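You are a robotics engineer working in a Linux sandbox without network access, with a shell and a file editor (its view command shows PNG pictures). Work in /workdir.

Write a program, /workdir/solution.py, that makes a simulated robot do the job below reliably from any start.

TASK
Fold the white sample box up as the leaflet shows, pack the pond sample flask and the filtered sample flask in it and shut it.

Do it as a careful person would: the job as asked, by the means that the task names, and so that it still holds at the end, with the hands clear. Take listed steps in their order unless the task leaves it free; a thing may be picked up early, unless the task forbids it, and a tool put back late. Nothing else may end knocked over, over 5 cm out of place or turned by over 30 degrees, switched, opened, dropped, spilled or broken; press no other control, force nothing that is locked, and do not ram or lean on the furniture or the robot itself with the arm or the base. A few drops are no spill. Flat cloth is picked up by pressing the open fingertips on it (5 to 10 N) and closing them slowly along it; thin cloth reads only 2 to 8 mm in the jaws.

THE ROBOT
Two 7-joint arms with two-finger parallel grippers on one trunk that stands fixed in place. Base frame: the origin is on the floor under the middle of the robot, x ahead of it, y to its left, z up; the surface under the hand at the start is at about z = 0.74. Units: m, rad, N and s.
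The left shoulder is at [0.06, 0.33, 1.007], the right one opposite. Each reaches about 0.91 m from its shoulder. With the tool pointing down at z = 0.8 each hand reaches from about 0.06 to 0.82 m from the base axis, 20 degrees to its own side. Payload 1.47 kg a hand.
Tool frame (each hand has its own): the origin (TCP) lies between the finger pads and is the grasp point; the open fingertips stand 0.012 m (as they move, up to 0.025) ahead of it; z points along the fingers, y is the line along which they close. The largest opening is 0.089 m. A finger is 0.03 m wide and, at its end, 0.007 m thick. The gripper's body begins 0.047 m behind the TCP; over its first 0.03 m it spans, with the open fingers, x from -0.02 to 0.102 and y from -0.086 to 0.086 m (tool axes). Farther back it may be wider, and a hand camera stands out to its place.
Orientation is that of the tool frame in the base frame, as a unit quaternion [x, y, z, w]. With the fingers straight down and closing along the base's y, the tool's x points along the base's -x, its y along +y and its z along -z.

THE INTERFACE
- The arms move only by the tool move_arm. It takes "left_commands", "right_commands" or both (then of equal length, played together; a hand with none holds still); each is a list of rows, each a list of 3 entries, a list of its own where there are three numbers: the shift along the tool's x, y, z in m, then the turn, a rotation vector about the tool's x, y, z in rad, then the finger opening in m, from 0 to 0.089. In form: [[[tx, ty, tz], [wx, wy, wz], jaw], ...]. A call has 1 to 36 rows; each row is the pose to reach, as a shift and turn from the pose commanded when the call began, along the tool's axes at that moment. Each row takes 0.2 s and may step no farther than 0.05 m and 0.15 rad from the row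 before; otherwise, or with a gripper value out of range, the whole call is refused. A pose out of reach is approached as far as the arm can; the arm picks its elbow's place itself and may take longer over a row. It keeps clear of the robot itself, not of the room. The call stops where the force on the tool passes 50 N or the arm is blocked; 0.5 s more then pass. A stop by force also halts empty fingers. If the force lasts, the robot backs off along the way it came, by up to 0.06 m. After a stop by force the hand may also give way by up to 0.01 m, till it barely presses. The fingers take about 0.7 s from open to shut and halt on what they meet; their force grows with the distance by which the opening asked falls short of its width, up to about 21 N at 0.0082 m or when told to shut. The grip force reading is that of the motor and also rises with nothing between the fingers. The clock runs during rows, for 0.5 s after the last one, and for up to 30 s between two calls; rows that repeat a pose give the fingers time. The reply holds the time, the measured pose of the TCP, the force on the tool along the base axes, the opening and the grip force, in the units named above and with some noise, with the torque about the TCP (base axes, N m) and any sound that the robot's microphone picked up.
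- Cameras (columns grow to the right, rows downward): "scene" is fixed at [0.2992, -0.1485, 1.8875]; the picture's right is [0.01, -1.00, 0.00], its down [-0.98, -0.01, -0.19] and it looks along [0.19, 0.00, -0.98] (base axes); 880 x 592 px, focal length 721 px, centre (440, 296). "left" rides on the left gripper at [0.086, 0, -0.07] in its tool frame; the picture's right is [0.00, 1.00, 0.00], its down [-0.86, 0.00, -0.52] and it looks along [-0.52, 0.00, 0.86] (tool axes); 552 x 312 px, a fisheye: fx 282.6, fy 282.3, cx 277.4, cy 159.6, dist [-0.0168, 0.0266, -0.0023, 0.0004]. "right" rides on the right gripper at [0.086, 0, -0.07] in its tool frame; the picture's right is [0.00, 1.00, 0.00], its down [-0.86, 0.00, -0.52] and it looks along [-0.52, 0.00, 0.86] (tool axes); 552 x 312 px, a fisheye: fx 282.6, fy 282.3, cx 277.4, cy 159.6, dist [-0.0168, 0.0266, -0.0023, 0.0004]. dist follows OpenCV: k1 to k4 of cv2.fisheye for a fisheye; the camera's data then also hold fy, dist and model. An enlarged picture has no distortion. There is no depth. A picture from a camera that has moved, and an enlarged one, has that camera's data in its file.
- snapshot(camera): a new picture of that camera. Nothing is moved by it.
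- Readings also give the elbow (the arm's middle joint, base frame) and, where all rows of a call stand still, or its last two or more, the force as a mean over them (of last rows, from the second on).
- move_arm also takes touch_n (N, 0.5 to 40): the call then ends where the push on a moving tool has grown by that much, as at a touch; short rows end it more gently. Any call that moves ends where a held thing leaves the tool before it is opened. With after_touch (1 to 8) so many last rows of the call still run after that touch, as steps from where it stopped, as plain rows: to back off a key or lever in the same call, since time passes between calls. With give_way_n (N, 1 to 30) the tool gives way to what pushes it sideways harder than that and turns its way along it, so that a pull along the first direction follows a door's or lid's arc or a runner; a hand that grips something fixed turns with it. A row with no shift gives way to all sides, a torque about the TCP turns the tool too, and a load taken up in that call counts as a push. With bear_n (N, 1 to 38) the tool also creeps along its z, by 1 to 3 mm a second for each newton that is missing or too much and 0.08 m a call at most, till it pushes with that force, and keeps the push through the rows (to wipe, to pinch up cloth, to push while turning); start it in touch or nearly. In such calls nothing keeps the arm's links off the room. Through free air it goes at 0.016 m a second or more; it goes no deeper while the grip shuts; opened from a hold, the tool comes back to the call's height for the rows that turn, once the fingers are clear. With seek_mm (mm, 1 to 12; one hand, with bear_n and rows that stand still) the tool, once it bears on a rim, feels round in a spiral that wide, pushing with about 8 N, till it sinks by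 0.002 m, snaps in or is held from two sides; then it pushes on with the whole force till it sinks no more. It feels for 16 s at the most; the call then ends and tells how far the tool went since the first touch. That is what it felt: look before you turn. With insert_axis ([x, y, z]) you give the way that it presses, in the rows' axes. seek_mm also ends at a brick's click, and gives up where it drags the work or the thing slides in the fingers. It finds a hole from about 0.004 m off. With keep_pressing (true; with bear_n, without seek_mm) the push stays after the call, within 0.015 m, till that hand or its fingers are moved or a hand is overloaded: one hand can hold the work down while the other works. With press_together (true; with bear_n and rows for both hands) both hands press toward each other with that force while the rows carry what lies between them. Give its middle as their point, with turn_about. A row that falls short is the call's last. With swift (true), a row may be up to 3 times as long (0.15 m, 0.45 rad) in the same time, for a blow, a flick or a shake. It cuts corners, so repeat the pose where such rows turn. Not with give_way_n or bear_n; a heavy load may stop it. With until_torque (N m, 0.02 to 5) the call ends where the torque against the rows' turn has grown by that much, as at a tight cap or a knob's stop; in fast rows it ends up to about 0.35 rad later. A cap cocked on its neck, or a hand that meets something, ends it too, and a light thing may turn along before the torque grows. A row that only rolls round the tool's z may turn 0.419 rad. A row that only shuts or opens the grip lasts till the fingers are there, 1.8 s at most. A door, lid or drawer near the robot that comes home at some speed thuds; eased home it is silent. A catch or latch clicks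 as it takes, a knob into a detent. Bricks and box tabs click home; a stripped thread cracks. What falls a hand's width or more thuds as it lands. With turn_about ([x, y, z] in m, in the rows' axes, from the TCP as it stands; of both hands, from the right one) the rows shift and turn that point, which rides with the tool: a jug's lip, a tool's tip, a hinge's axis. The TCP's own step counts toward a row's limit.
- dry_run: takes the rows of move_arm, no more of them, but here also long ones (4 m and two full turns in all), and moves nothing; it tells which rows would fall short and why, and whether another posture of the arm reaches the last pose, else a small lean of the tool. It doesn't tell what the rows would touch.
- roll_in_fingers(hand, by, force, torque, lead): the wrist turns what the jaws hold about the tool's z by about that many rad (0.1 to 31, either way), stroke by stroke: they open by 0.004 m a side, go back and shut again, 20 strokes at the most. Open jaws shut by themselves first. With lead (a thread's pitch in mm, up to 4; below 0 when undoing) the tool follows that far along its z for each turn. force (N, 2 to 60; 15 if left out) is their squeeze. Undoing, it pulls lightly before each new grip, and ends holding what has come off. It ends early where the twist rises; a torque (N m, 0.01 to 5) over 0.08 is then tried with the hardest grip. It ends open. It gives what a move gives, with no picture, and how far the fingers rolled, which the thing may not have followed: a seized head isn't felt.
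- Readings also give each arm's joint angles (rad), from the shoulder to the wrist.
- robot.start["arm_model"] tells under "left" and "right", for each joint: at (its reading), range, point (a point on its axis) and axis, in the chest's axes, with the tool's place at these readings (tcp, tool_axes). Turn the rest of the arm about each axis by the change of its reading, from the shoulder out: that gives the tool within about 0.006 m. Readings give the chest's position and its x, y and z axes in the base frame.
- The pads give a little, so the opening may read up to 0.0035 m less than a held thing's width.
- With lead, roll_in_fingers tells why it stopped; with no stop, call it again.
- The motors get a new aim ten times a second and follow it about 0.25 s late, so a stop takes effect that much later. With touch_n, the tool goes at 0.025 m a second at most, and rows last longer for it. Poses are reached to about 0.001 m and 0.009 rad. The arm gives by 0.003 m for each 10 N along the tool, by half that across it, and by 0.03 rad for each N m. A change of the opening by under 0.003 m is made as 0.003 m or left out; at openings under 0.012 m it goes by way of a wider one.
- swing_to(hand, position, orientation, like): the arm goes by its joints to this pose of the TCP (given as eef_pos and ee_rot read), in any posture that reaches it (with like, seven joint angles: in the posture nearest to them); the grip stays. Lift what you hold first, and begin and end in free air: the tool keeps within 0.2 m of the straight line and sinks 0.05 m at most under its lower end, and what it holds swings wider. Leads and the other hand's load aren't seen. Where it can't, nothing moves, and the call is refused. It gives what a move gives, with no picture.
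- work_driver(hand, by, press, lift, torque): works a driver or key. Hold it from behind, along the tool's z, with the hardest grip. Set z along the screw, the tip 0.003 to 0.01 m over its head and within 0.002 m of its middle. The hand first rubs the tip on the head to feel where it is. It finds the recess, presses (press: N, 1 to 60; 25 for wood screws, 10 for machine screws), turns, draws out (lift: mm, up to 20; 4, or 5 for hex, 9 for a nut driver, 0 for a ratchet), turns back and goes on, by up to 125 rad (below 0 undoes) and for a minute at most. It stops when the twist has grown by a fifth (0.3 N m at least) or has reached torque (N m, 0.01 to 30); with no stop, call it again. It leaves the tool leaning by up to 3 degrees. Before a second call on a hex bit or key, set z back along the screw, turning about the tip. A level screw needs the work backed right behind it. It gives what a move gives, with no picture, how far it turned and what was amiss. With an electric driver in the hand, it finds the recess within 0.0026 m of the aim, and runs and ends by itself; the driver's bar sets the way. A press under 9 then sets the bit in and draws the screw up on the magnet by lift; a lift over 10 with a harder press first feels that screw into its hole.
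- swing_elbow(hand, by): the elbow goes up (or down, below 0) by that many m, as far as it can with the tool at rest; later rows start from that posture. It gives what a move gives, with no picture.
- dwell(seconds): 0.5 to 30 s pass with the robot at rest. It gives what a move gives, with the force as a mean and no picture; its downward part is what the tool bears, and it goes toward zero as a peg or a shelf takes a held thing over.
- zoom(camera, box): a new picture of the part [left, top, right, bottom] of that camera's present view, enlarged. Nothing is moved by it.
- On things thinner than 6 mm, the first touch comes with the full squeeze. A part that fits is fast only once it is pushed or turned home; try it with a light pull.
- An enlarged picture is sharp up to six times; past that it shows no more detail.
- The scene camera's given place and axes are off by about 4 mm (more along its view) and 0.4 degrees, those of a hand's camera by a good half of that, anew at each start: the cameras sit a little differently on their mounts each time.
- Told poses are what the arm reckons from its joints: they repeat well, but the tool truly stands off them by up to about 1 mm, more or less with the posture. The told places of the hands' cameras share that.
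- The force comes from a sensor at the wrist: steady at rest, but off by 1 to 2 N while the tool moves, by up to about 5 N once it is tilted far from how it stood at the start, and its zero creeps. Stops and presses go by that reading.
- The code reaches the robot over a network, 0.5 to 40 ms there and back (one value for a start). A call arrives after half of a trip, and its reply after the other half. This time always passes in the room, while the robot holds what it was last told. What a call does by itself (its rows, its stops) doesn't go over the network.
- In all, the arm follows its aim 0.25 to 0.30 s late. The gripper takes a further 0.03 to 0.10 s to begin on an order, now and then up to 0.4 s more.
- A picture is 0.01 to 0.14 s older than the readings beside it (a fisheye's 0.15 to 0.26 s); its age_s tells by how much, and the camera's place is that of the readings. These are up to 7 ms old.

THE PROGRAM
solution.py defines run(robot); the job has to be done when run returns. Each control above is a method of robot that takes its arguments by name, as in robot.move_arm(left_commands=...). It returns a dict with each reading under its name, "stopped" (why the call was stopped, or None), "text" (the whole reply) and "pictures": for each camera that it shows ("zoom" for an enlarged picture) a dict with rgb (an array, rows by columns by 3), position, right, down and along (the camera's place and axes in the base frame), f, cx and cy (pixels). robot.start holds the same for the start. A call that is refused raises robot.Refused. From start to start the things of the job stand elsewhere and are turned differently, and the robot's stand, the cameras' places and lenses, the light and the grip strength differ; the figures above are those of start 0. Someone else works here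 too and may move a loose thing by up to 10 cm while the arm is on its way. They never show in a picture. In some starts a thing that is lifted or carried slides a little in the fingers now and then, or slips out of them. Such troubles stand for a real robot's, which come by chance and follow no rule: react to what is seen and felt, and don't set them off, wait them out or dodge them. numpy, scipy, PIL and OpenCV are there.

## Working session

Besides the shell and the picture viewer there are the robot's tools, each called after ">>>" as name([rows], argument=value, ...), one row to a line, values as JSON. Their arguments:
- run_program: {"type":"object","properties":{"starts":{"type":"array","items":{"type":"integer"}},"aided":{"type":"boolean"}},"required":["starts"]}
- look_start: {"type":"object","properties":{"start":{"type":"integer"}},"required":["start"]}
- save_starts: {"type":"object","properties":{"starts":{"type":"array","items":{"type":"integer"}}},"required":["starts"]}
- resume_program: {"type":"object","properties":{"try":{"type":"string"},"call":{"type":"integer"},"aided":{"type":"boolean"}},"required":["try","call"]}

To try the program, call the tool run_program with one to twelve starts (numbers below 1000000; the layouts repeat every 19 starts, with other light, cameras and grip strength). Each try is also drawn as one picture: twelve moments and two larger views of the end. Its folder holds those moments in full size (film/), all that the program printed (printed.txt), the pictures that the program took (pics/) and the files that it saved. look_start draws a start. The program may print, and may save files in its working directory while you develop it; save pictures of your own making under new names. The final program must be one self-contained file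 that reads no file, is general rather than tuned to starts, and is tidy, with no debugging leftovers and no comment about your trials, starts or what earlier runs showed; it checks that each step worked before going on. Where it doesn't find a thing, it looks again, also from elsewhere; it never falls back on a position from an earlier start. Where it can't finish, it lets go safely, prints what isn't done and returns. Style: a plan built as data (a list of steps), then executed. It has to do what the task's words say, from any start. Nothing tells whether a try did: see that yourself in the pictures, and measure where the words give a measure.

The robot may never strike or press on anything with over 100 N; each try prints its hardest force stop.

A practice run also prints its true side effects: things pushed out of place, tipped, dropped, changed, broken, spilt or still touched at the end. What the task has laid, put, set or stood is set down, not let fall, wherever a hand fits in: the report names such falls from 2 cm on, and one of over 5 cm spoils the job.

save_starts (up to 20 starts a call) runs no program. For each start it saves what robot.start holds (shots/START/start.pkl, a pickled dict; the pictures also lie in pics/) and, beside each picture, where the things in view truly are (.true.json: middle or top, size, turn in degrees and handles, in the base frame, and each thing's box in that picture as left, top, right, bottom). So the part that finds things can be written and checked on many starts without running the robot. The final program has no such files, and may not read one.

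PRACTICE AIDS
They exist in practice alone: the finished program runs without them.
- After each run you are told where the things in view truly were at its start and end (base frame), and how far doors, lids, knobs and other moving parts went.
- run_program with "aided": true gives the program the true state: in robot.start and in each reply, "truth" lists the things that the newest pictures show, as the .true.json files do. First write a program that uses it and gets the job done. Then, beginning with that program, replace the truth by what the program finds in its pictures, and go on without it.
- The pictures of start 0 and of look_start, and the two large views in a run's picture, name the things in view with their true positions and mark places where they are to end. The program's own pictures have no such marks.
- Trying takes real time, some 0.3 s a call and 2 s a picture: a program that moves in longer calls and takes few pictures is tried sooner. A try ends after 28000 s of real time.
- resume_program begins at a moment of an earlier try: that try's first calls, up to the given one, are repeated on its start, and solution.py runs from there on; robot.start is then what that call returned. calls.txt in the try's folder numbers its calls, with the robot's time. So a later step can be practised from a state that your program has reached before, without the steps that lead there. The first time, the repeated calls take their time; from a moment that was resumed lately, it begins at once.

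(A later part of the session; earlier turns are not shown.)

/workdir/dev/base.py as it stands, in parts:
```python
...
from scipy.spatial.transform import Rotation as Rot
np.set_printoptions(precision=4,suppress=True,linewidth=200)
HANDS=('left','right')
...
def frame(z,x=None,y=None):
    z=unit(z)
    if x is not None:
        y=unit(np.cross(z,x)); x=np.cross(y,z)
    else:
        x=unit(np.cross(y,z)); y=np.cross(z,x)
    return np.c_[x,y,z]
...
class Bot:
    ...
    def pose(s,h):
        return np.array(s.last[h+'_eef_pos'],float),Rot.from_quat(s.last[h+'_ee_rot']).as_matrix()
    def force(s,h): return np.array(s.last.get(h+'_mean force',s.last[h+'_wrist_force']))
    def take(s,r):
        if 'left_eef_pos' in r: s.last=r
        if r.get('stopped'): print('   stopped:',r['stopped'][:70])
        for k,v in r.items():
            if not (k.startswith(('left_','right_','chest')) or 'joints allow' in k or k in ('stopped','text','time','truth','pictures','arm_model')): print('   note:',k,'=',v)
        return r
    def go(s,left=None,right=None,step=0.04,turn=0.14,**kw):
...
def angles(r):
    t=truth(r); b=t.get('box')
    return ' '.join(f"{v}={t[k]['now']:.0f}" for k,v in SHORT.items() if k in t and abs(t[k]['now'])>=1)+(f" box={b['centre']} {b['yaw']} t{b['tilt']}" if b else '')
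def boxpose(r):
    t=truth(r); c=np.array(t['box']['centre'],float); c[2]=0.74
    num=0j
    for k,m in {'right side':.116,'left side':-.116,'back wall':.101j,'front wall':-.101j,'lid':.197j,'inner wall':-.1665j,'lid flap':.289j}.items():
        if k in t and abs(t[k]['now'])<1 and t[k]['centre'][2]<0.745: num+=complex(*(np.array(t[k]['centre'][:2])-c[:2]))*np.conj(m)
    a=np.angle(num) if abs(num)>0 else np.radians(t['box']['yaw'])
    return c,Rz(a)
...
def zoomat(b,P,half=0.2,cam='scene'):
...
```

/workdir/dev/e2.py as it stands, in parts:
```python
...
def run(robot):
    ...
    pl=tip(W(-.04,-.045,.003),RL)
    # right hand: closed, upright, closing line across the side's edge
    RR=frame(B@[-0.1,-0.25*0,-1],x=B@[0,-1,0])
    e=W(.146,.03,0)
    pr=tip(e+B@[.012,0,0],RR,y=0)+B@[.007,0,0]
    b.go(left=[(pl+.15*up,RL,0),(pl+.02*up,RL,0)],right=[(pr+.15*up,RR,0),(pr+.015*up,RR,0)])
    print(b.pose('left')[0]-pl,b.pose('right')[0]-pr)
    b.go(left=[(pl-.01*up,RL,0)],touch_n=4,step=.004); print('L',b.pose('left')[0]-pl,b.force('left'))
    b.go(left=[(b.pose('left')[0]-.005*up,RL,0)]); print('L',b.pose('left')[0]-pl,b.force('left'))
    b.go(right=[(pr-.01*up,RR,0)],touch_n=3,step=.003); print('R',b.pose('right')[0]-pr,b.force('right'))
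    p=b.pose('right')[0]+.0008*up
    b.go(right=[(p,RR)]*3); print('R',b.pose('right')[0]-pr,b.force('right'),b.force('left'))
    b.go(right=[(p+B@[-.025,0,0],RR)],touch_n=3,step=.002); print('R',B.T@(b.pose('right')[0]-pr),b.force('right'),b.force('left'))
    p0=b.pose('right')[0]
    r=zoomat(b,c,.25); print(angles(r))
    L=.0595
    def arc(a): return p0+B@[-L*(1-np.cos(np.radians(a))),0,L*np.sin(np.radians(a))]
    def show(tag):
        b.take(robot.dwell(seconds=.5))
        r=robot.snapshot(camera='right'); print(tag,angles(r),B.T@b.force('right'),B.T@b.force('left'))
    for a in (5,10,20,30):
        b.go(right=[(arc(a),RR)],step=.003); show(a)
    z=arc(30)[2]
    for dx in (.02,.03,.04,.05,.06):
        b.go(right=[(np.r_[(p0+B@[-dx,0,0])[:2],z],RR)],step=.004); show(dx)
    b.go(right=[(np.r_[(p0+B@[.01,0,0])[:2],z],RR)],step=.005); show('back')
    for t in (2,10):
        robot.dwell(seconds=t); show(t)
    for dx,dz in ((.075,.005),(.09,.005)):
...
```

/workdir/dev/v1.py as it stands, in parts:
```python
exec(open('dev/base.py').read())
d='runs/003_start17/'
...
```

```bash
cd /workdir; python3 - <<'E'
s=open('dev/base.py').read()
s=s.replace("if not (k.startswith(('left_','right_','chest'))","if not (k.startswith(('left_','right_','chest','stopped in'))").replace("r['stopped'][:70]","r['stopped'][:90] if 'as much as was asked' not in r['stopped'] else 'touch'")
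s=s.replace("precision=4,suppress=True","precision=4,suppress=True").replace("return np.array(s.last.get(h+'_mean force',s.last[h+'_wrist_force']))","return np.array(s.last.get(h+'_mean force',s.last[h+'_wrist_force'])).round(1)")
open('dev/base.py','w').write(s)
s=open('dev/e2.py').read()
s=s.replace("""b.go(left=[(b.pose('left')[0]-.005*up,RL,0)]);""","""b.go(left=[(None,)]*5,bear_n=15,keep_pressing=True);""")
s=s.replace("""    r=zoomat(b,c,.25); print(angles(r))
""","""    for i in range(2):
        b.go(right=[(b.pose('right')[0]+B@[-.0005,0,0],RR)]*3); print('R',B.T@(b.pose('right')[0]-pr),b.force('right'),b.force('left'))
    p0=p0+B@[-.001,0,0]
""")
s=s.replace("B.T@b.force('right'),B.T@b.force('left')","(B.T@b.force('right')).round(1),(B.T@b.force('left')).round(1)")
s=s.replace("(5,10,20,30)","(2,5,10,20,30)")
open('dev/e2.py','w').write(s)
E
cat dev/base.py dev/e2.py > solution.py
```

```text
(no output)
```

>>> run_program(starts=[17], aided=true)

```text
start 17: the program ran to its end; ended at 101 s after 63 calls; force stops 0; side effects: sample box is still touched; picture: runs/006_start17/film.png
truly, at the start (base frame, m): white sample box middle [0.529, -0.062, 0.741], turned -172.0 degrees; pond sample flask middle [0.551, 0.222, 0.749], turned -119.0 degrees; white sample box inside top [0.529, -0.063, 0.743], turned -172.0 degrees; filtered sample flask middle [0.663, 0.162, 0.749], turned -19.0 degrees; white sample box right back ear middle [0.427, -0.174, 0.741], turned to 0.0 degrees (shut 90.0, open 0.0); white sample box right side middle [0.414, -0.078, 0.741], turned to -0.0 degrees (shut 90.0, open 0.0); white sample box back wall middle [0.543, -0.162, 0.741], turned to -0.0 degrees (shut 90.0, open 0.0); white sample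 box right lid wing middle [0.453, -0.275, 0.741], turned to 0.0 degrees (shut 90.0, open 0.0); white sample box right front ear middle [0.401, 0.019, 0.741], turned to -0.0 degrees (shut 90.0, open 0.0); white sample box lid middle [0.556, -0.257, 0.741], turned to -0.0 degrees (shut 90.0, open 0.0); white sample box front wall middle [0.515, 0.039, 0.741], turned to -0.0 degrees (shut 90.0, open 0.0); white sample box left back ear middle [0.657, -0.143, 0.741], turned to 0.0 degrees (shut 90.0, open 0.0); white sample box wall top middle [0.511, 0.071, 0.741], turned to -0.0 degrees (shut 90.0, open 0.0); white sample box left side middle [0.644, -0.046, 0.741], turned to -0.0 degrees (shut 90.0, open 0.0); white sample box left lid wing middle [0.659, -0.246, 0.741], turned to 0.0 degrees (shut 90.0, open 0.0); white sample box lid flap middle [0.568, -0.348, 0.741], turned to -0.0 degrees (shut 90.0, open 0.0)
truly, at the end (base frame, m): white sample box middle [0.532, -0.066, 0.741], turned -173.0 degrees; pond sample flask middle [0.551, 0.222, 0.749], turned -119.0 degrees; white sample box inside top [0.532, -0.067, 0.743], turned -173.0 degrees; filtered sample flask middle [0.663, 0.162, 0.749], turned -19.0 degrees; white sample box front wall middle [0.519, 0.035, 0.741], turned to 0.0 degrees (shut 90.0, open 0.0); white sample box right side middle [0.417, -0.081, 0.741], turned to -0.0 degrees (shut 90.0, open 0.0); white sample box left front ear middle [0.634, 0.046, 0.742], turned to 0.0 degrees (shut 90.0, open 0.0); white sample box left side middle [0.647, -0.051, 0.742], turned to 0.0 degrees (shut 90.0, open 0.0); white sample box wall top middle [0.515, 0.067, 0.742], turned to -0.0 degrees (shut 90.0, open 0.0); white sample box right back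 ear middle [0.429, -0.177, 0.742], turned to 0.0 degrees (shut 90.0, open 0.0); white sample box inner wall middle [0.51, 0.1, 0.742], turned to -0.0 degrees (shut 90.0, open 0.0); white sample box right front ear middle [0.404, 0.016, 0.742], turned to 0.0 degrees (shut 90.0, open 0.0); white sample box back wall middle [0.545, -0.166, 0.741], turned to 0.0 degrees (shut 90.0, open 0.0); white sample box left back ear middle [0.659, -0.148, 0.742], turned to 0.0 degrees (shut 90.0, open 0.0); white sample box right lid wing middle [0.454, -0.278, 0.742], turned to 0.0 degrees (shut 90.0, open 0.0); white sample box lid middle [0.557, -0.261, 0.742], turned to -0.0 degrees (shut 90.0, open 0.0)
truly, parts that move: white sample box right back ear turns from 90 (shut) to 0 (open) degrees: 0 at the start, 0 to 0 on the way, 0 at the end; white sample box right side turns from 90 (shut) to 0 (open) degrees: -0 at the start, -0 to -0 on the way, -0 at the end; white sample box back wall turns from 90 (shut) to 0 (open) degrees: -0 at the start, -0 to -0 on the way, 0 at the end; white sample box right lid wing turns from 90 (shut) to 0 (open) degrees: 0 at the start, 0 to 0 on the way, 0 at the end; white sample box right front ear turns from 90 (shut) to 0 (open) degrees: -0 at the start, -0 to -0 on the way, 0 at the end; white sample box lid turns from 90 (shut) to 0 (open) degrees: -0 at the start, -0 to -0 on the way, -0 at the end; white sample box front wall turns from 90 (shut) to 0 (open) degrees: -0 at the start, -0 to -0 on the way, 0 at the end; white sample box left back ear turns from 90 (shut) to 0 (open) degrees: 0 at the start, 0 to 0 on the way, 0 at the end
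[ 0.0002 -0.0005  0.0213] [-0.0005 -0.0009  0.0149]
   stopped: touch
L [0.     0.     0.0034] [0.2 0.4 1. ]
L [ 0.0018 -0.0023  0.0017] [-2.4  4.1 10.5]
   stopped: touch
R [-0.0007 -0.0003 -0.0006] [0.2 0.  0.4]
R [-0.0006 -0.0001 -0.0003] [ 0.2 -0.2  0.1] [-2.8  5.2 13.3]
   stopped: touch
R [-0.0171 -0.      0.0011] [ 0.9 -0.3  1.3] [-3.3  5.4 14.5]
R [-0.0171 -0.      0.0008] [-1.  -0.7  2.7] [-3.2  5.2 14.5]
R [-0.0172 -0.0001  0.0008] [-1.4 -0.7  3.4] [-3.   5.1 14.4]
2  box=[0.531, -0.064, 0.741] -172.0 t0 [ 0.1  0.4 -0.1] [ 2.3 -5.4 14.4]
5  box=[0.531, -0.064, 0.741] -172.0 t0 [-0.1  0.4 -0.3] [ 2.1 -5.1 14.3]
10  box=[0.531, -0.065, 0.741] -172.0 t0 [-0.2  0.2  0. ] [ 1.9 -4.9 14.2]
20  box=[0.531, -0.065, 0.741] -172.0 t0 [-0.3  0.5 -0.1] [ 1.9 -4.7 14. ]
30  box=[0.531, -0.065, 0.741] -173.0 t0 [-0.1  0.1  0. ] [ 1.7 -4.5 13.9]
0.02  box=[0.531, -0.065, 0.741] -173.0 t0 [-0.1  0.1 -0.2] [ 1.5 -4.2 13.8]
0.03  box=[0.531, -0.065, 0.741] -173.0 t0 [-0.1  0.2  0. ] [ 1.4 -4.1 13.8]
0.04  box=[0.531, -0.065, 0.741] -173.0 t0 [-0.1  0.3 -0.2] [ 1.3 -4.  13.7]
0.05  box=[0.531, -0.065, 0.741] -173.0 t0 [ 0.   0.2 -0.3] [ 2.  -4.7 15.4]
0.06  box=[0.531, -0.065, 0.741] -173.0 t0 [ 0.1  0.1 -0.1] [ 1.8 -4.6 15.3]
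back  box=[0.531, -0.065, 0.741] -173.0 t0 [-0.1  0.2 -0.1] [ 1.5 -4.1 15.1]
2  box=[0.532, -0.065, 0.741] -173.0 t0 [-0.1  0.1 -0.1] [ 1.4 -4.  15. ]
10  box=[0.532, -0.065, 0.741] -173.0 t0 [-0.2  0.1 -0.2] [ 1.1 -3.4 14.6]
0.075  box=[0.532, -0.065, 0.741] -173.0 t0 [-0.1  0.  -0.2] [ 1.  -3.3 14.6]
back  box=[0.532, -0.065, 0.741] -173.0 t0 [-0.4  0.2 -0.4] [ 0.8 -3.1 14.5]
0.09  box=[0.532, -0.066, 0.741] -173.0 t0 [-0.2  0.1 -0.3] [ 0.7 -2.9 14.5]
back  box=[0.532, -0.066, 0.741] -173.0 t0 [-0.2  0.  -0.1] [ 0.6 -2.8 14.4]
20  box=[0.532, -0.066, 0.741] -173.0 t0 [-0.2  0.  -0.1] [ 0.4 -2.5 14.2]
```

```bash
cd /workdir; cat >> dev/base.py <<'E'
UP=np.array([0,0,1.])
def tipz(j): return 0.012+np.sqrt(0.055**2-(j/2-0.009)**2)-0.04204
def tip(P,R,j=0,y=0,x=0,back=0): return np.asarray(P)-R@[x,y,tipz(j)-back]
E
cat > dev/e2.py <<'E'
def run(robot):
    b=Bot(robot); c,B=boxpose(robot.start)
    W=lambda x,y,z: c+B@[x,y,z]
    up=UP
    RL=frame(B@[0.15,0.35,-1],x=B@[1,0,0])
    pl=tip(W(-.05,-.045,.003),RL)
    J=.07
    RR=frame(B@[-np.tan(np.radians(15)),0,-1],x=B@[0,-1,0])
    sg=np.sign(RR[:,1]@B[:,0])
    e=W(.146,.03,0)
    pr=tip(e+B@[.008,0,0.002],RR,J,y=sg*J/2)
    b.go(left=[(pl+.15*up,RL,0),(pl+.02*up,RL,0)],right=[(pr+.15*up,RR,J),(pr+.015*up,RR,J)])
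    b.go(left=[(pl-.01*up,RL,0)],touch_n=4,step=.004); print('L',b.pose('left')[0]-pl,b.force('left'))
    b.go(right=[(pr-.01*up,RR)],touch_n=3,step=.003); print('R',b.pose('right')[0]-pr,b.force('right'))
    b.go(left=[(None,)]*5,bear_n=15,keep_pressing=True,insert_axis=(RL.T@-up).tolist()); print('L',b.pose('left')[0]-pl,b.force('left'))
    p=b.pose('right')[0]+.0003*up
    b.go(right=[(p+B@[-.025,0,0],RR)],touch_n=3,step=.002); print('R',B.T@(b.pose('right')[0]-pr),b.force('right'),b.force('left'))
    for i in range(2):
        b.go(right=[(b.pose('right')[0]+B@[-.0007,0,0],RR)]*3); print('R',B.T@(b.pose('right')[0]-pr),b.force('right'),b.force('left'))
    p0=b.pose('right')[0]
    L=.0595
    def arc(a): return p0+B@[-L*(1-np.cos(np.radians(a))),0,L*np.sin(np.radians(a))]
    def show(tag):
        b.take(robot.dwell(seconds=.5))
        r=robot.snapshot(camera='right'); print(tag,angles(r),(B.T@b.force('right')).round(1),(B.T@b.force('left')).round(1))
    for a in (2,5,10,20,30,40):
        b.go(right=[(arc(a),RR)],step=.003); show(a)
    z=arc(40)[2]
    for dx in (.025,.04,.05,.06):
        b.go(right=[(np.r_[(p0+B@[-dx,0,0])[:2],z],RR)],step=.004); show(dx)
    b.go(right=[(np.r_[(p0+B@[.01,0,0])[:2],z],RR)],step=.005); show('back')
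    for t in (2,10):
        robot.dwell(seconds=t); show(t)
    for dx,dz in ((.075,.005),(.09,.005)):
        b.go(right=[(np.r_[(p0+B@[-dx,0,0])[:2],z+dz],RR)],step=.005); show(dx)
        b.go(right=[(np.r_[(p0+B@[.01,0,0])[:2],z+dz],RR)],step=.005); show('back')
    robot.dwell(seconds=20); show(20)
    zoomat(b,c,.25)
E
cat dev/base.py dev/e2.py > solution.py
```

```text
(no output)
```

>>> run_program(starts=[17], aided=true)

```text
start 17: the program ran to its end; ended at 99 s after 62 calls; force stops 0; side effects: sample box is still touched; picture: runs/007_start17/film.png
truly, at the start (base frame, m): white sample box middle [0.529, -0.062, 0.741], turned -172.0 degrees; pond sample flask middle [0.551, 0.222, 0.749], turned -119.0 degrees; white sample box inside top [0.529, -0.063, 0.743], turned -172.0 degrees; filtered sample flask middle [0.663, 0.162, 0.749], turned -19.0 degrees; white sample box right back ear middle [0.427, -0.174, 0.741], turned to 0.0 degrees (shut 90.0, open 0.0); white sample box right side middle [0.414, -0.078, 0.741], turned to -0.0 degrees (shut 90.0, open 0.0); white sample box back wall middle [0.543, -0.162, 0.741], turned to -0.0 degrees (shut 90.0, open 0.0); white sample box right lid wing middle [0.453, -0.275, 0.741], turned to 0.0 degrees (shut 90.0, open 0.0); white sample box right front ear middle [0.401, 0.019, 0.741], turned to -0.0 degrees (shut 90.0, open 0.0); white sample box lid middle [0.556, -0.257, 0.741], turned to -0.0 degrees (shut 90.0, open 0.0); white sample box front wall middle [0.515, 0.039, 0.741], turned to -0.0 degrees (shut 90.0, open 0.0); white sample box left back ear middle [0.657, -0.143, 0.741], turned to 0.0 degrees (shut 90.0, open 0.0); white sample box wall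 top middle [0.511, 0.071, 0.741], turned to -0.0 degrees (shut 90.0, open 0.0); white sample box left side middle [0.644, -0.046, 0.741], turned to -0.0 degrees (shut 90.0, open 0.0); white sample box left lid wing middle [0.659, -0.246, 0.741], turned to 0.0 degrees (shut 90.0, open 0.0); white sample box lid flap middle [0.568, -0.348, 0.741], turned to -0.0 degrees (shut 90.0, open 0.0)
truly, at the end (base frame, m): white sample box middle [0.532, -0.063, 0.741], turned -173.0 degrees; pond sample flask middle [0.551, 0.222, 0.749], turned -119.0 degrees; white sample box inside top [0.532, -0.065, 0.743], turned -173.0 degrees; filtered sample flask middle [0.663, 0.162, 0.749], turned -19.0 degrees; white sample box front wall middle [0.519, 0.037, 0.742], turned to 0.0 degrees (shut 90.0, open 0.0); white sample box right side middle [0.417, -0.078, 0.742], turned to -0.0 degrees (shut 90.0, open 0.0); white sample box left front ear middle [0.635, 0.049, 0.742], turned to 0.0 degrees (shut 90.0, open 0.0); white sample box left side middle [0.647, -0.048, 0.741], turned to 0.0 degrees (shut 90.0, open 0.0); white sample box right back ear middle [0.43, -0.175, 0.742], turned to 0.0 degrees (shut 90.0, open 0.0); white sample box wall top middle [0.515, 0.07, 0.742], turned to -0.0 degrees (shut 90.0, open 0.0); white sample box inner wall middle [0.511, 0.102, 0.742], turned to -0.0 degrees (shut 90.0, open 0.0); white sample box right front ear middle [0.405, 0.019, 0.742], turned to 0.0 degrees (shut 90.0, open 0.0); white sample box back wall middle [0.545, -0.164, 0.742], turned to 0.0 degrees (shut 90.0, open 0.0); white sample box left back ear middle [0.66, -0.145, 0.742], turned to 0.0 degrees (shut 90.0, open 0.0); white sample box right lid wing middle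 [0.455, -0.275, 0.742], turned to 0.0 degrees (shut 90.0, open 0.0); white sample box lid middle [0.558, -0.259, 0.742], turned to -0.0 degrees (shut 90.0, open 0.0)
truly, parts that move: white sample box right back ear turns from 90 (shut) to 0 (open) degrees: 0 at the start, 0 to 0 on the way, 0 at the end; white sample box right side turns from 90 (shut) to 0 (open) degrees: -0 at the start, -0 to -0 on the way, -0 at the end; white sample box back wall turns from 90 (shut) to 0 (open) degrees: -0 at the start, -0 to -0 on the way, 0 at the end; white sample box right lid wing turns from 90 (shut) to 0 (open) degrees: 0 at the start, 0 to 0 on the way, 0 at the end; white sample box right front ear turns from 90 (shut) to 0 (open) degrees: -0 at the start, -0 to -0 on the way, 0 at the end; white sample box lid turns from 90 (shut) to 0 (open) degrees: -0 at the start, -0 to -0 on the way, -0 at the end; white sample box front wall turns from 90 (shut) to 0 (open) degrees: -0 at the start, -0 to -0 on the way, 0 at the end; white sample box left back ear turns from 90 (shut) to 0 (open) degrees: 0 at the start, 0 to 0 on the way, 0 at the end
   stopped: touch
L [ 0.0006 -0.0003  0.0038] [0.2 0.1 1.5]
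   stopped: touch
R [ 0.0004  0.0002 -0.0008] [ 0.  -0.6  0.9]
L [ 0.002  -0.0011  0.0025] [-4.5  2.6 12. ]
   stopped: touch
R [-0.0074 -0.0003 -0.0005] [-0.1 -0.2  0.2] [-5.7  2.9 15.6]
R [-0.0082 -0.0003 -0.0004] [ 0.1 -0.2  0.1] [-5.7  2.9 15.7]
R [-0.0082 -0.0003 -0.0003] [ 0.1 -0.2  0.1] [-5.5  2.8 15.6]
2  box=[0.531, -0.063, 0.741] -172.0 t0 [-0.2 -0.1 -0.1] [ 4.9 -3.4 15.5]
5  box=[0.531, -0.063, 0.741] -172.0 t0 [-0.1  0.2 -0.1] [ 4.6 -3.2 15.4]
10  box=[0.531, -0.063, 0.741] -172.0 t0 [ 0.1  0.4 -0.2] [ 4.4 -3.  15.2]
20  box=[0.531, -0.063, 0.741] -172.0 t0 [-0.1  0.2 -0.2] [ 4.3 -2.8 15.1]
30  box=[0.531, -0.063, 0.741] -172.0 t0 [-0.1  0.2 -0.1] [ 4.  -2.7 15. ]
40  box=[0.531, -0.063, 0.741] -172.0 t0 [ 0.   0.1 -0.1] [ 3.8 -2.5 14.9]
0.025  box=[0.531, -0.063, 0.741] -172.0 t0 [0.  0.2 0. ] [ 3.6 -2.4 14.8]
0.04  box=[0.532, -0.063, 0.741] -172.0 t0 [-0.1  0.4 -0.2] [ 3.5 -2.3 14.8]
0.05  box=[0.532, -0.063, 0.741] -172.0 t0 [ 0.   0.2 -0.2] [ 3.3 -2.2 14.7]
0.06  box=[0.532, -0.063, 0.741] -173.0 t0 [-0.1  0.3  0. ] [ 3.2 -2.1 14.6]
back  box=[0.532, -0.063, 0.741] -173.0 t0 [0.1 0.4 0. ] [ 3.  -1.8 14.5]
2  box=[0.532, -0.063, 0.741] -173.0 t0 [ 0.1  0.4 -0.1] [ 2.9 -1.8 14.4]
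10  box=[0.532, -0.063, 0.741] -173.0 t0 [-0.   0.4 -0.1] [ 2.5 -1.5 14.2]
0.075  box=[0.532, -0.063, 0.741] -173.0 t0 [-0.2  0.  -0.2] [ 2.3 -1.3 14.2]
back  box=[0.532, -0.063, 0.741] -173.0 t0 [-0.2  0.  -0.2] [ 2.2 -1.3 14.1]
0.09  box=[0.532, -0.063, 0.741] -173.0 t0 [-0.1  0.1 -0.3] [ 2.1 -1.2 14.1]
back  box=[0.532, -0.063, 0.741] -173.0 t0 [-0.4  0.1 -0.3] [ 2.  -1.2 14. ]
20  box=[0.532, -0.063, 0.741] -173.0 t0 [-0.4  0.1 -0.3] [ 1.7 -0.9 13.9]
```

```bash
cd /workdir; python3 - <<'E'
s=open('dev/e2.py').read()
a=s.index("    p=b.pose('right')[0]+.0003*up"); e=s.index("    z=arc(40)[2]")
s=s[:a]+"""    def show(tag):
        b.take(robot.dwell(seconds=.5))
        r=robot.snapshot(camera='right'); print(tag,angles(r),B.T@(b.pose('right')[0]-pr),(B.T@b.force('right')).round(1),(B.T@b.force('left')).round(1))
    ax=(RR.T@-B[:,0]).tolist()
    b.go(right=[(None,)]*8,bear_n=3,insert_axis=ax); print(b.last['text'][-300:]); show('bear')
    p0=b.pose('right')[0]
    L=.0595
    def arc(a): return p0+B@[-L*(1-np.cos(np.radians(a))),0,L*np.sin(np.radians(a))]
    b.go(right=[(p0+.012*up,RR)],bear_n=3,insert_axis=ax,step=.0015); show('lift')
    for a in (20,30,40):
        b.go(right=[(arc(a),RR)],step=.003); show(a)
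"""+s[e:]
open('dev/e2.py','w').write(s)
E
cat dev/base.py dev/e2.py > solution.py
```

```text
(no output)
```

>>> run_program(starts=[17], aided=true)

```text
start 17: the program ran to its end; ended at 96 s after 56 calls; force stops 0; side effects: sample box is still touched; picture: runs/008_start17/film.png
truly, at the start (base frame, m): white sample box middle [0.529, -0.062, 0.741], turned -172.0 degrees; pond sample flask middle [0.551, 0.222, 0.749], turned -119.0 degrees; white sample box inside top [0.529, -0.063, 0.743], turned -172.0 degrees; filtered sample flask middle [0.663, 0.162, 0.749], turned -19.0 degrees; white sample box right back ear middle [0.427, -0.174, 0.741], turned to 0.0 degrees (shut 90.0, open 0.0); white sample box right side middle [0.414, -0.078, 0.741], turned to -0.0 degrees (shut 90.0, open 0.0); white sample box back wall middle [0.543, -0.162, 0.741], turned to -0.0 degrees (shut 90.0, open 0.0); white sample box right lid wing middle [0.453, -0.275, 0.741], turned to 0.0 degrees (shut 90.0, open 0.0); white sample box right front ear middle [0.401, 0.019, 0.741], turned to -0.0 degrees (shut 90.0, open 0.0); white sample box lid middle [0.556, -0.257, 0.741], turned to -0.0 degrees (shut 90.0, open 0.0); white sample box front wall middle [0.515, 0.039, 0.741], turned to -0.0 degrees (shut 90.0, open 0.0); white sample box left back ear middle [0.657, -0.143, 0.741], turned to 0.0 degrees (shut 90.0, open 0.0); white sample box wall top middle [0.511, 0.071, 0.741], turned to -0.0 degrees (shut 90.0, open 0.0); white sample box left side middle [0.644, -0.046, 0.741], turned to -0.0 degrees (shut 90.0, open 0.0); white sample box left lid wing middle [0.659, -0.246, 0.741], turned to 0.0 degrees (shut 90.0, open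 0.0); white sample box lid flap middle [0.568, -0.348, 0.741], turned to -0.0 degrees (shut 90.0, open 0.0)
truly, at the end (base frame, m): white sample box middle [0.532, -0.063, 0.741], turned -173.0 degrees; pond sample flask middle [0.551, 0.222, 0.749], turned -119.0 degrees; white sample box inside top [0.532, -0.065, 0.743], turned -173.0 degrees; filtered sample flask middle [0.663, 0.162, 0.749], turned -19.0 degrees; white sample box front wall middle [0.519, 0.037, 0.742], turned to 0.0 degrees (shut 90.0, open 0.0); white sample box right side middle [0.417, -0.078, 0.742], turned to -0.0 degrees (shut 90.0, open 0.0); white sample box left front ear middle [0.635, 0.049, 0.742], turned to 0.0 degrees (shut 90.0, open 0.0); white sample box left side middle [0.647, -0.048, 0.741], turned to 0.0 degrees (shut 90.0, open 0.0); white sample box right back ear middle [0.43, -0.175, 0.742], turned to 0.0 degrees (shut 90.0, open 0.0); white sample box wall top middle [0.515, 0.07, 0.742], turned to -0.0 degrees (shut 90.0, open 0.0); white sample box inner wall middle [0.511, 0.102, 0.742], turned to -0.0 degrees (shut 90.0, open 0.0); white sample box right front ear middle [0.405, 0.019, 0.742], turned to 0.0 degrees (shut 90.0, open 0.0); white sample box back wall middle [0.545, -0.164, 0.742], turned to 0.0 degrees (shut 90.0, open 0.0); white sample box left back ear middle [0.66, -0.145, 0.742], turned to 0.0 degrees (shut 90.0, open 0.0); white sample box right lid wing middle [0.455, -0.275, 0.742], turned to 0.0 degrees (shut 90.0, open 0.0); white sample box lid middle [0.558, -0.259, 0.742], turned to -0.0 degrees (shut 90.0, open 0.0)
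truly, parts that move: white sample box right back ear turns from 90 (shut) to 0 (open) degrees: 0 at the start, 0 to 0 on the way, 0 at the end; white sample box right side turns from 90 (shut) to 0 (open) degrees: -0 at the start, -0 to -0 on the way, -0 at the end; white sample box back wall turns from 90 (shut) to 0 (open) degrees: -0 at the start, -0 to -0 on the way, 0 at the end; white sample box right lid wing turns from 90 (shut) to 0 (open) degrees: 0 at the start, 0 to 0 on the way, 0 at the end; white sample box right front ear turns from 90 (shut) to 0 (open) degrees: -0 at the start, -0 to -0 on the way, 0 at the end; white sample box lid turns from 90 (shut) to 0 (open) degrees: -0 at the start, -0 to -0 on the way, -0 at the end; white sample box front wall turns from 90 (shut) to 0 (open) degrees: -0 at the start, -0 to -0 on the way, 0 at the end; white sample box left back ear turns from 90 (shut) to 0 (open) degrees: 0 at the start, 0 to 0 on the way, 0 at the end
   stopped: touch
L [ 0.0006 -0.0003  0.0038] [0.2 0.1 1.5]
   stopped: touch
R [ 0.0004  0.0002 -0.0008] [ 0.  -0.6  0.9]
L [ 0.002  -0.0011  0.0025] [-4.5  2.6 12. ]
: 0.0
right_joint angles: [0.627, 0.178, -0.108, 2.592, -0.564, 0.155, -0.641]
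right_elbow: [0.1469, -0.274, 1.2859]
right joints allow a turn about the tool's z of: [5.061, -2.618]
chest position: [-0.0006, 0.0002, 1.007]
chest axes: [[1.0, 0.0, 0.0004], [0.0, 1.0, -0.0001], [-0.0004, 0.0001, 1.0]]
bear  box=[0.531, -0.063, 0.741] -172.0 t0 [-0.0092 -0.0004 -0.0005] [0.  0.1 0.4] [ 5.2 -3.6 15.7]
lift  box=[0.531, -0.063, 0.741] -172.0 t0 [-0.021   0.      0.0109] [-0.2  0.2  0. ] [ 4.8 -3.3 15.4]
20  box=[0.531, -0.063, 0.741] -172.0 t0 [-0.0131 -0.0006  0.0201] [-0.4  0.3 -0.2] [ 4.4 -3.  15.3]
30  box=[0.531, -0.063, 0.741] -172.0 t0 [-0.0171 -0.0002  0.0291] [ 0.   0.2 -0.2] [ 4.2 -2.9 15.1]
40  box=[0.531, -0.063, 0.741] -172.0 t0 [-0.0234 -0.0002  0.0383] [-0.3  0.2 -0.1] [ 4.1 -2.8 15. ]
0.025  box=[0.531, -0.063, 0.741] -172.0 t0 [-0.0339 -0.0009  0.0374] [ 0.1  0.2 -0.2] [ 3.9 -2.6 14.9]
0.04  box=[0.531, -0.063, 0.741] -172.0 t0 [-0.0491 -0.0002  0.0382] [-0.1 -0.1  0.1] [ 3.7 -2.4 14.8]
0.05  box=[0.532, -0.063, 0.741] -172.0 t0 [-0.0599 -0.0003  0.038 ] [0.  0.1 0. ] [ 3.5 -2.3 14.8]
0.06  box=[0.532, -0.063, 0.741] -172.0 t0 [-0.0686 -0.0004  0.0374] [-0.2  0.3 -0.1] [ 3.4 -2.2 14.7]
back  box=[0.532, -0.063, 0.741] -173.0 t0 [ 0.0009 -0.0001  0.0376] [-0.3  0.3 -0.1] [ 3.2 -1.9 14.6]
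2  box=[0.532, -0.063, 0.741] -173.0 t0 [ 0.0009 -0.0001  0.0376] [-0.3  0.2 -0.1] [ 3.  -1.9 14.5]
10  box=[0.532, -0.063, 0.741] -173.0 t0 [ 0.0009 -0.0001  0.0376] [-0.4  0.2 -0.1] [ 2.6 -1.6 14.2]
0.075  box=[0.532, -0.063, 0.741] -173.0 t0 [-0.0847 -0.      0.0429] [-0.2  0.   0. ] [ 2.4 -1.4 14.2]
back  box=[0.532, -0.063, 0.741] -173.0 t0 [ 0.001  -0.0005  0.0423] [-0.5  0.2 -0.4] [ 2.3 -1.3 14.2]
0.09  box=[0.532, -0.063, 0.741] -173.0 t0 [-0.0994 -0.001   0.0431] [-0.2  0.2 -0.2] [ 2.2 -1.2 14.1]
back  box=[0.532, -0.063, 0.741] -173.0 t0 [ 0.0005 -0.0008  0.043 ] [-0.2  0.   0. ] [ 2.1 -1.2 14. ]
20  box=[0.532, -0.063, 0.741] -173.0 t0 [ 0.0005 -0.0008  0.043 ] [-0.2 -0.1 -0.1] [ 1.7 -0.9 13.9]
```

```bash
cd /workdir; python3 - <<'E'
s=open('dev/e2.py').read()
s=s.replace("""    b.go(right=[(None,)]*8,bear_n=3,insert_axis=ax); print(b.last['text'][-300:]); show('bear')
""","""    b.go(right=[(b.pose('right')[0]+B@[-.025,0,0],RR)],touch_n=2,step=.002); show('touch')
    for i in range(2):
        b.go(right=[(None,)]*8,bear_n=4,insert_axis=ax); print(b.force('right')); show('bear')
""").replace("bear_n=3","bear_n=4")
open('dev/e2.py','w').write(s)
E
cat dev/base.py dev/e2.py > solution.py
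```

```text
(no output)
```

>>> run_program(starts=[17], aided=true)

```text
start 17: the program ran to its end; ended at 102 s after 62 calls; force stops 0; side effects: sample box is still touched; picture: runs/009_start17/film.png
truly, at the start (base frame, m): white sample box middle [0.529, -0.062, 0.741], turned -172.0 degrees; pond sample flask middle [0.551, 0.222, 0.749], turned -119.0 degrees; white sample box inside top [0.529, -0.063, 0.743], turned -172.0 degrees; filtered sample flask middle [0.663, 0.162, 0.749], turned -19.0 degrees; white sample box right back ear middle [0.427, -0.174, 0.741], turned to 0.0 degrees (shut 90.0, open 0.0); white sample box right side middle [0.414, -0.078, 0.741], turned to -0.0 degrees (shut 90.0, open 0.0); white sample box back wall middle [0.543, -0.162, 0.741], turned to -0.0 degrees (shut 90.0, open 0.0); white sample box right lid wing middle [0.453, -0.275, 0.741], turned to 0.0 degrees (shut 90.0, open 0.0); white sample box right front ear middle [0.401, 0.019, 0.741], turned to -0.0 degrees (shut 90.0, open 0.0); white sample box lid middle [0.556, -0.257, 0.741], turned to -0.0 degrees (shut 90.0, open 0.0); white sample box front wall middle [0.515, 0.039, 0.741], turned to -0.0 degrees (shut 90.0, open 0.0); white sample box left back ear middle [0.657, -0.143, 0.741], turned to 0.0 degrees (shut 90.0, open 0.0); white sample box wall top middle [0.511, 0.071, 0.741], turned to -0.0 degrees (shut 90.0, open 0.0); white sample box left side middle [0.644, -0.046, 0.741], turned to -0.0 degrees (shut 90.0, open 0.0); white sample box left lid wing middle [0.659, -0.246, 0.741], turned to 0.0 degrees (shut 90.0, open 0.0); white sample box lid flap middle [0.568, -0.348, 0.741], turned to -0.0 degrees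 (shut 90.0, open 0.0)
truly, at the end (base frame, m): white sample box middle [0.532, -0.063, 0.741], turned -173.0 degrees; pond sample flask middle [0.551, 0.222, 0.749], turned -119.0 degrees; white sample box inside top [0.532, -0.065, 0.743], turned -173.0 degrees; filtered sample flask middle [0.663, 0.162, 0.749], turned -19.0 degrees; white sample box front wall middle [0.519, 0.037, 0.742], turned to 0.0 degrees (shut 90.0, open 0.0); white sample box right side middle [0.417, -0.078, 0.742], turned to -0.0 degrees (shut 90.0, open 0.0); white sample box left front ear middle [0.635, 0.049, 0.742], turned to 0.0 degrees (shut 90.0, open 0.0); white sample box left side middle [0.647, -0.048, 0.741], turned to 0.0 degrees (shut 90.0, open 0.0); white sample box right back ear middle [0.43, -0.175, 0.742], turned to 0.0 degrees (shut 90.0, open 0.0); white sample box wall top middle [0.515, 0.07, 0.742], turned to -0.0 degrees (shut 90.0, open 0.0); white sample box inner wall middle [0.511, 0.102, 0.742], turned to -0.0 degrees (shut 90.0, open 0.0); white sample box right front ear middle [0.405, 0.019, 0.742], turned to 0.0 degrees (shut 90.0, open 0.0); white sample box back wall middle [0.545, -0.164, 0.742], turned to 0.0 degrees (shut 90.0, open 0.0); white sample box left back ear middle [0.66, -0.145, 0.742], turned to 0.0 degrees (shut 90.0, open 0.0); white sample box right lid wing middle [0.455, -0.275, 0.742], turned to 0.0 degrees (shut 90.0, open 0.0); white sample box lid middle [0.558, -0.259, 0.742], turned to -0.0 degrees (shut 90.0, open 0.0)
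truly, parts that move: white sample box right back ear turns from 90 (shut) to 0 (open) degrees: 0 at the start, 0 to 0.1 on the way, 0 at the end; white sample box right side turns from 90 (shut) to 0 (open) degrees: -0 at the start, -0 to -0 on the way, -0 at the end; white sample box back wall turns from 90 (shut) to 0 (open) degrees: -0 at the start, -0 to -0 on the way, 0 at the end; white sample box right lid wing turns from 90 (shut) to 0 (open) degrees: 0 at the start, 0 to 0 on the way, 0 at the end; white sample box right front ear turns from 90 (shut) to 0 (open) degrees: -0 at the start, -0 to 0.1 on the way, 0 at the end; white sample box lid turns from 90 (shut) to 0 (open) degrees: -0 at the start, -0 to -0 on the way, -0 at the end; white sample box front wall turns from 90 (shut) to 0 (open) degrees: -0 at the start, -0 to -0 on the way, 0 at the end; white sample box left back ear turns from 90 (shut) to 0 (open) degrees: 0 at the start, 0 to 0 on the way, 0 at the end
   stopped: touch
L [ 0.0006 -0.0003  0.0038] [0.2 0.1 1.5]
   stopped: touch
R [ 0.0004  0.0002 -0.0008] [ 0.  -0.6  0.9]
L [ 0.002  -0.0011  0.0025] [-4.5  2.6 12. ]
   stopped: touch
touch  box=[0.531, -0.063, 0.741] -172.0 t0 [-0.0072 -0.0004 -0.0006] [0.  0.1 0.2] [ 5.2 -3.7 15.7]
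[-1.9 -0.8  3.6]
bear  box=[0.531, -0.063, 0.741] -172.0 t0 [-0.014  -0.0002  0.0006] [3.7 1.4 6.7] [ 4.5 -3.2 15.2]
[-3.2 -1.5  6. ]
bear  box=[0.531, -0.063, 0.741] -172.0 t0 [-0.015  -0.0004  0.0006] [3.5 1.1 6.3] [ 4.1 -2.9 15. ]
lift  box=[0.531, -0.063, 0.741] -172.0 t0 [-0.0273 -0.      0.0113] [-0.3  0.2 -0.1] [ 4.2 -2.8 15.1]
20  box=[0.531, -0.063, 0.741] -172.0 t0 [-0.0182  0.0003  0.0208] [-0.3  0.2 -0.3] [ 3.9 -2.7 15. ]
30  box=[0.532, -0.063, 0.741] -172.0 t0 [-0.0228 -0.0013  0.0302] [-0.3  0.1 -0.1] [ 3.7 -2.5 14.9]
40  box=[0.532, -0.063, 0.741] -172.0 t0 [-0.0293  0.0001  0.0393] [-0.2  0.  -0.2] [ 3.5 -2.4 14.8]
0.025  box=[0.532, -0.063, 0.741] -172.0 t0 [-0.0396 -0.0005  0.0386] [-0.2  0.1 -0.1] [ 3.4 -2.3 14.7]
0.04  box=[0.532, -0.063, 0.741] -172.0 t0 [-0.0548 -0.0008  0.0393] [-0.1  0.2  0. ] [ 3.2 -2.2 14.7]
0.05  box=[0.532, -0.063, 0.741] -173.0 t0 [-0.0656 -0.0002  0.0387] [0.  0.2 0. ] [ 3.2 -2.  14.6]
0.06  box=[0.532, -0.063, 0.741] -173.0 t0 [-0.0748 -0.0002  0.0386] [-0.1  0.2 -0.2] [ 3.1 -1.9 14.5]
back  box=[0.532, -0.063, 0.741] -173.0 t0 [-0.005  -0.0007  0.0388] [-0.3  0.1  0. ] [ 2.9 -1.8 14.5]
2  box=[0.532, -0.063, 0.741] -173.0 t0 [-0.005  -0.0007  0.0388] [-0.3  0.1  0. ] [ 2.7 -1.7 14.4]
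10  box=[0.532, -0.063, 0.741] -173.0 t0 [-0.005  -0.0007  0.0388] [-0.4  0.1 -0.1] [ 2.4 -1.3 14.2]
0.075  box=[0.532, -0.063, 0.741] -173.0 t0 [-0.0894 -0.001   0.0446] [-0.2  0.  -0.4] [ 2.2 -1.3 14.2]
back  box=[0.532, -0.063, 0.741] -173.0 t0 [-0.0052 -0.0005  0.0433] [-0.4  0.3 -0.2] [ 2.1 -1.3 14.1]
0.09  box=[0.532, -0.063, 0.741] -173.0 t0 [-0.1049 -0.0002  0.0445] [-0.3  0.2 -0.1] [ 2.1 -1.2 14. ]
back  box=[0.532, -0.063, 0.741] -173.0 t0 [-0.0055 -0.0008  0.0438] [-0.5 -0.  -0.2] [ 1.9 -1.2 14. ]
20  box=[0.532, -0.063, 0.741] -173.0 t0 [-0.0055 -0.0008  0.0438] [-0.5 -0.  -0.2] [ 1.7 -0.9 13.9]
```

```bash
cd /workdir; cat > dev/e3.py <<'E'
def run(robot):
    b=Bot(robot); c,B=boxpose(robot.start)
    W=lambda x,y,z: c+B@[x,y,z]
    up=UP
    RL=frame(B@[0.0,0.3,-1],x=B@[1,0,0])
    pl=tip(W(-.05,-.045,.003),RL)
    first=True
    def rel(d,J,n=1,**kw):
        R=b.pose('right')[1]
        return b.take(robot.move_arm(right_commands=[[(R.T@(B@np.array(d)*min(k+1,n)/n)).tolist(),[0,0,0],J] for k in range(n+2)],**kw))
    for name,J,tilt,xdir,Y in (('open4',.07,4,[0,-1,0],.04),('narrow0',0,0,[1,0,0],.04),('narrow8',0,8,[1,0,0],.04),('outer-8',0,-8,[0,-1,0],.04)):
        RR=frame(B@[-np.tan(np.radians(tilt)),0,-1],x=B@xdir)
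        sg=np.sign(RR[:,1]@B[:,0])
        e=W(.146+.006,Y,0.001)
        pr=tip(e,RR,J,y=sg*J/2) if J else tip(e,RR,0,x=-.015) if xdir[0] else tip(e,RR,0,y=-sg*.007)
        if first:
            b.go(left=[(pl+.15*up,RL,0),(pl+.02*up,RL,0)],right=[(pr+.15*up,RR,J),(pr+.015*up,RR,J)])
            b.go(left=[(pl-.01*up,RL,0)],touch_n=4,step=.004); print('L',b.pose('left')[0]-pl,b.force('left'))
            b.go(left=[(None,)]*8,bear_n=15,keep_pressing=True,insert_axis=(RL.T@-up).tolist()); print('L',b.pose('left')[0]-pl,b.force('left'))
            first=False
        else: b.go(right=[(pr+.08*up,RR,J),(pr+.015*up,RR,J)])
        b.go(right=[(pr-.01*up,RR)],touch_n=3,step=.003)
        def show(tag,pic=False):
            print(name,tag,((B.T@(b.pose('right')[0]-pr))*1000).round(1),(B.T@b.force('right')).round(1),angles(robot.snapshot(camera='right')) if pic else '')
        show('down',True)
        rel([0,0,-.001],J); show('press')
        rel([-.004,0,0],J,2); show('in')
        for i in range(8):
            rel([-.001,0,0],J); show('in')
            if (B.T@b.force('right'))[0]>5: break
        for i in range(3):
            rel([-.0003,0,.002],J,2); show('up')
        rel([-.002,0,.008],J,4); show('up',True)
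        rel([.02,0,0],J,2); rel([0,0,.04],J,2)
E
cat dev/base.py dev/e3.py > solution.py
```

```text
(no output)
```

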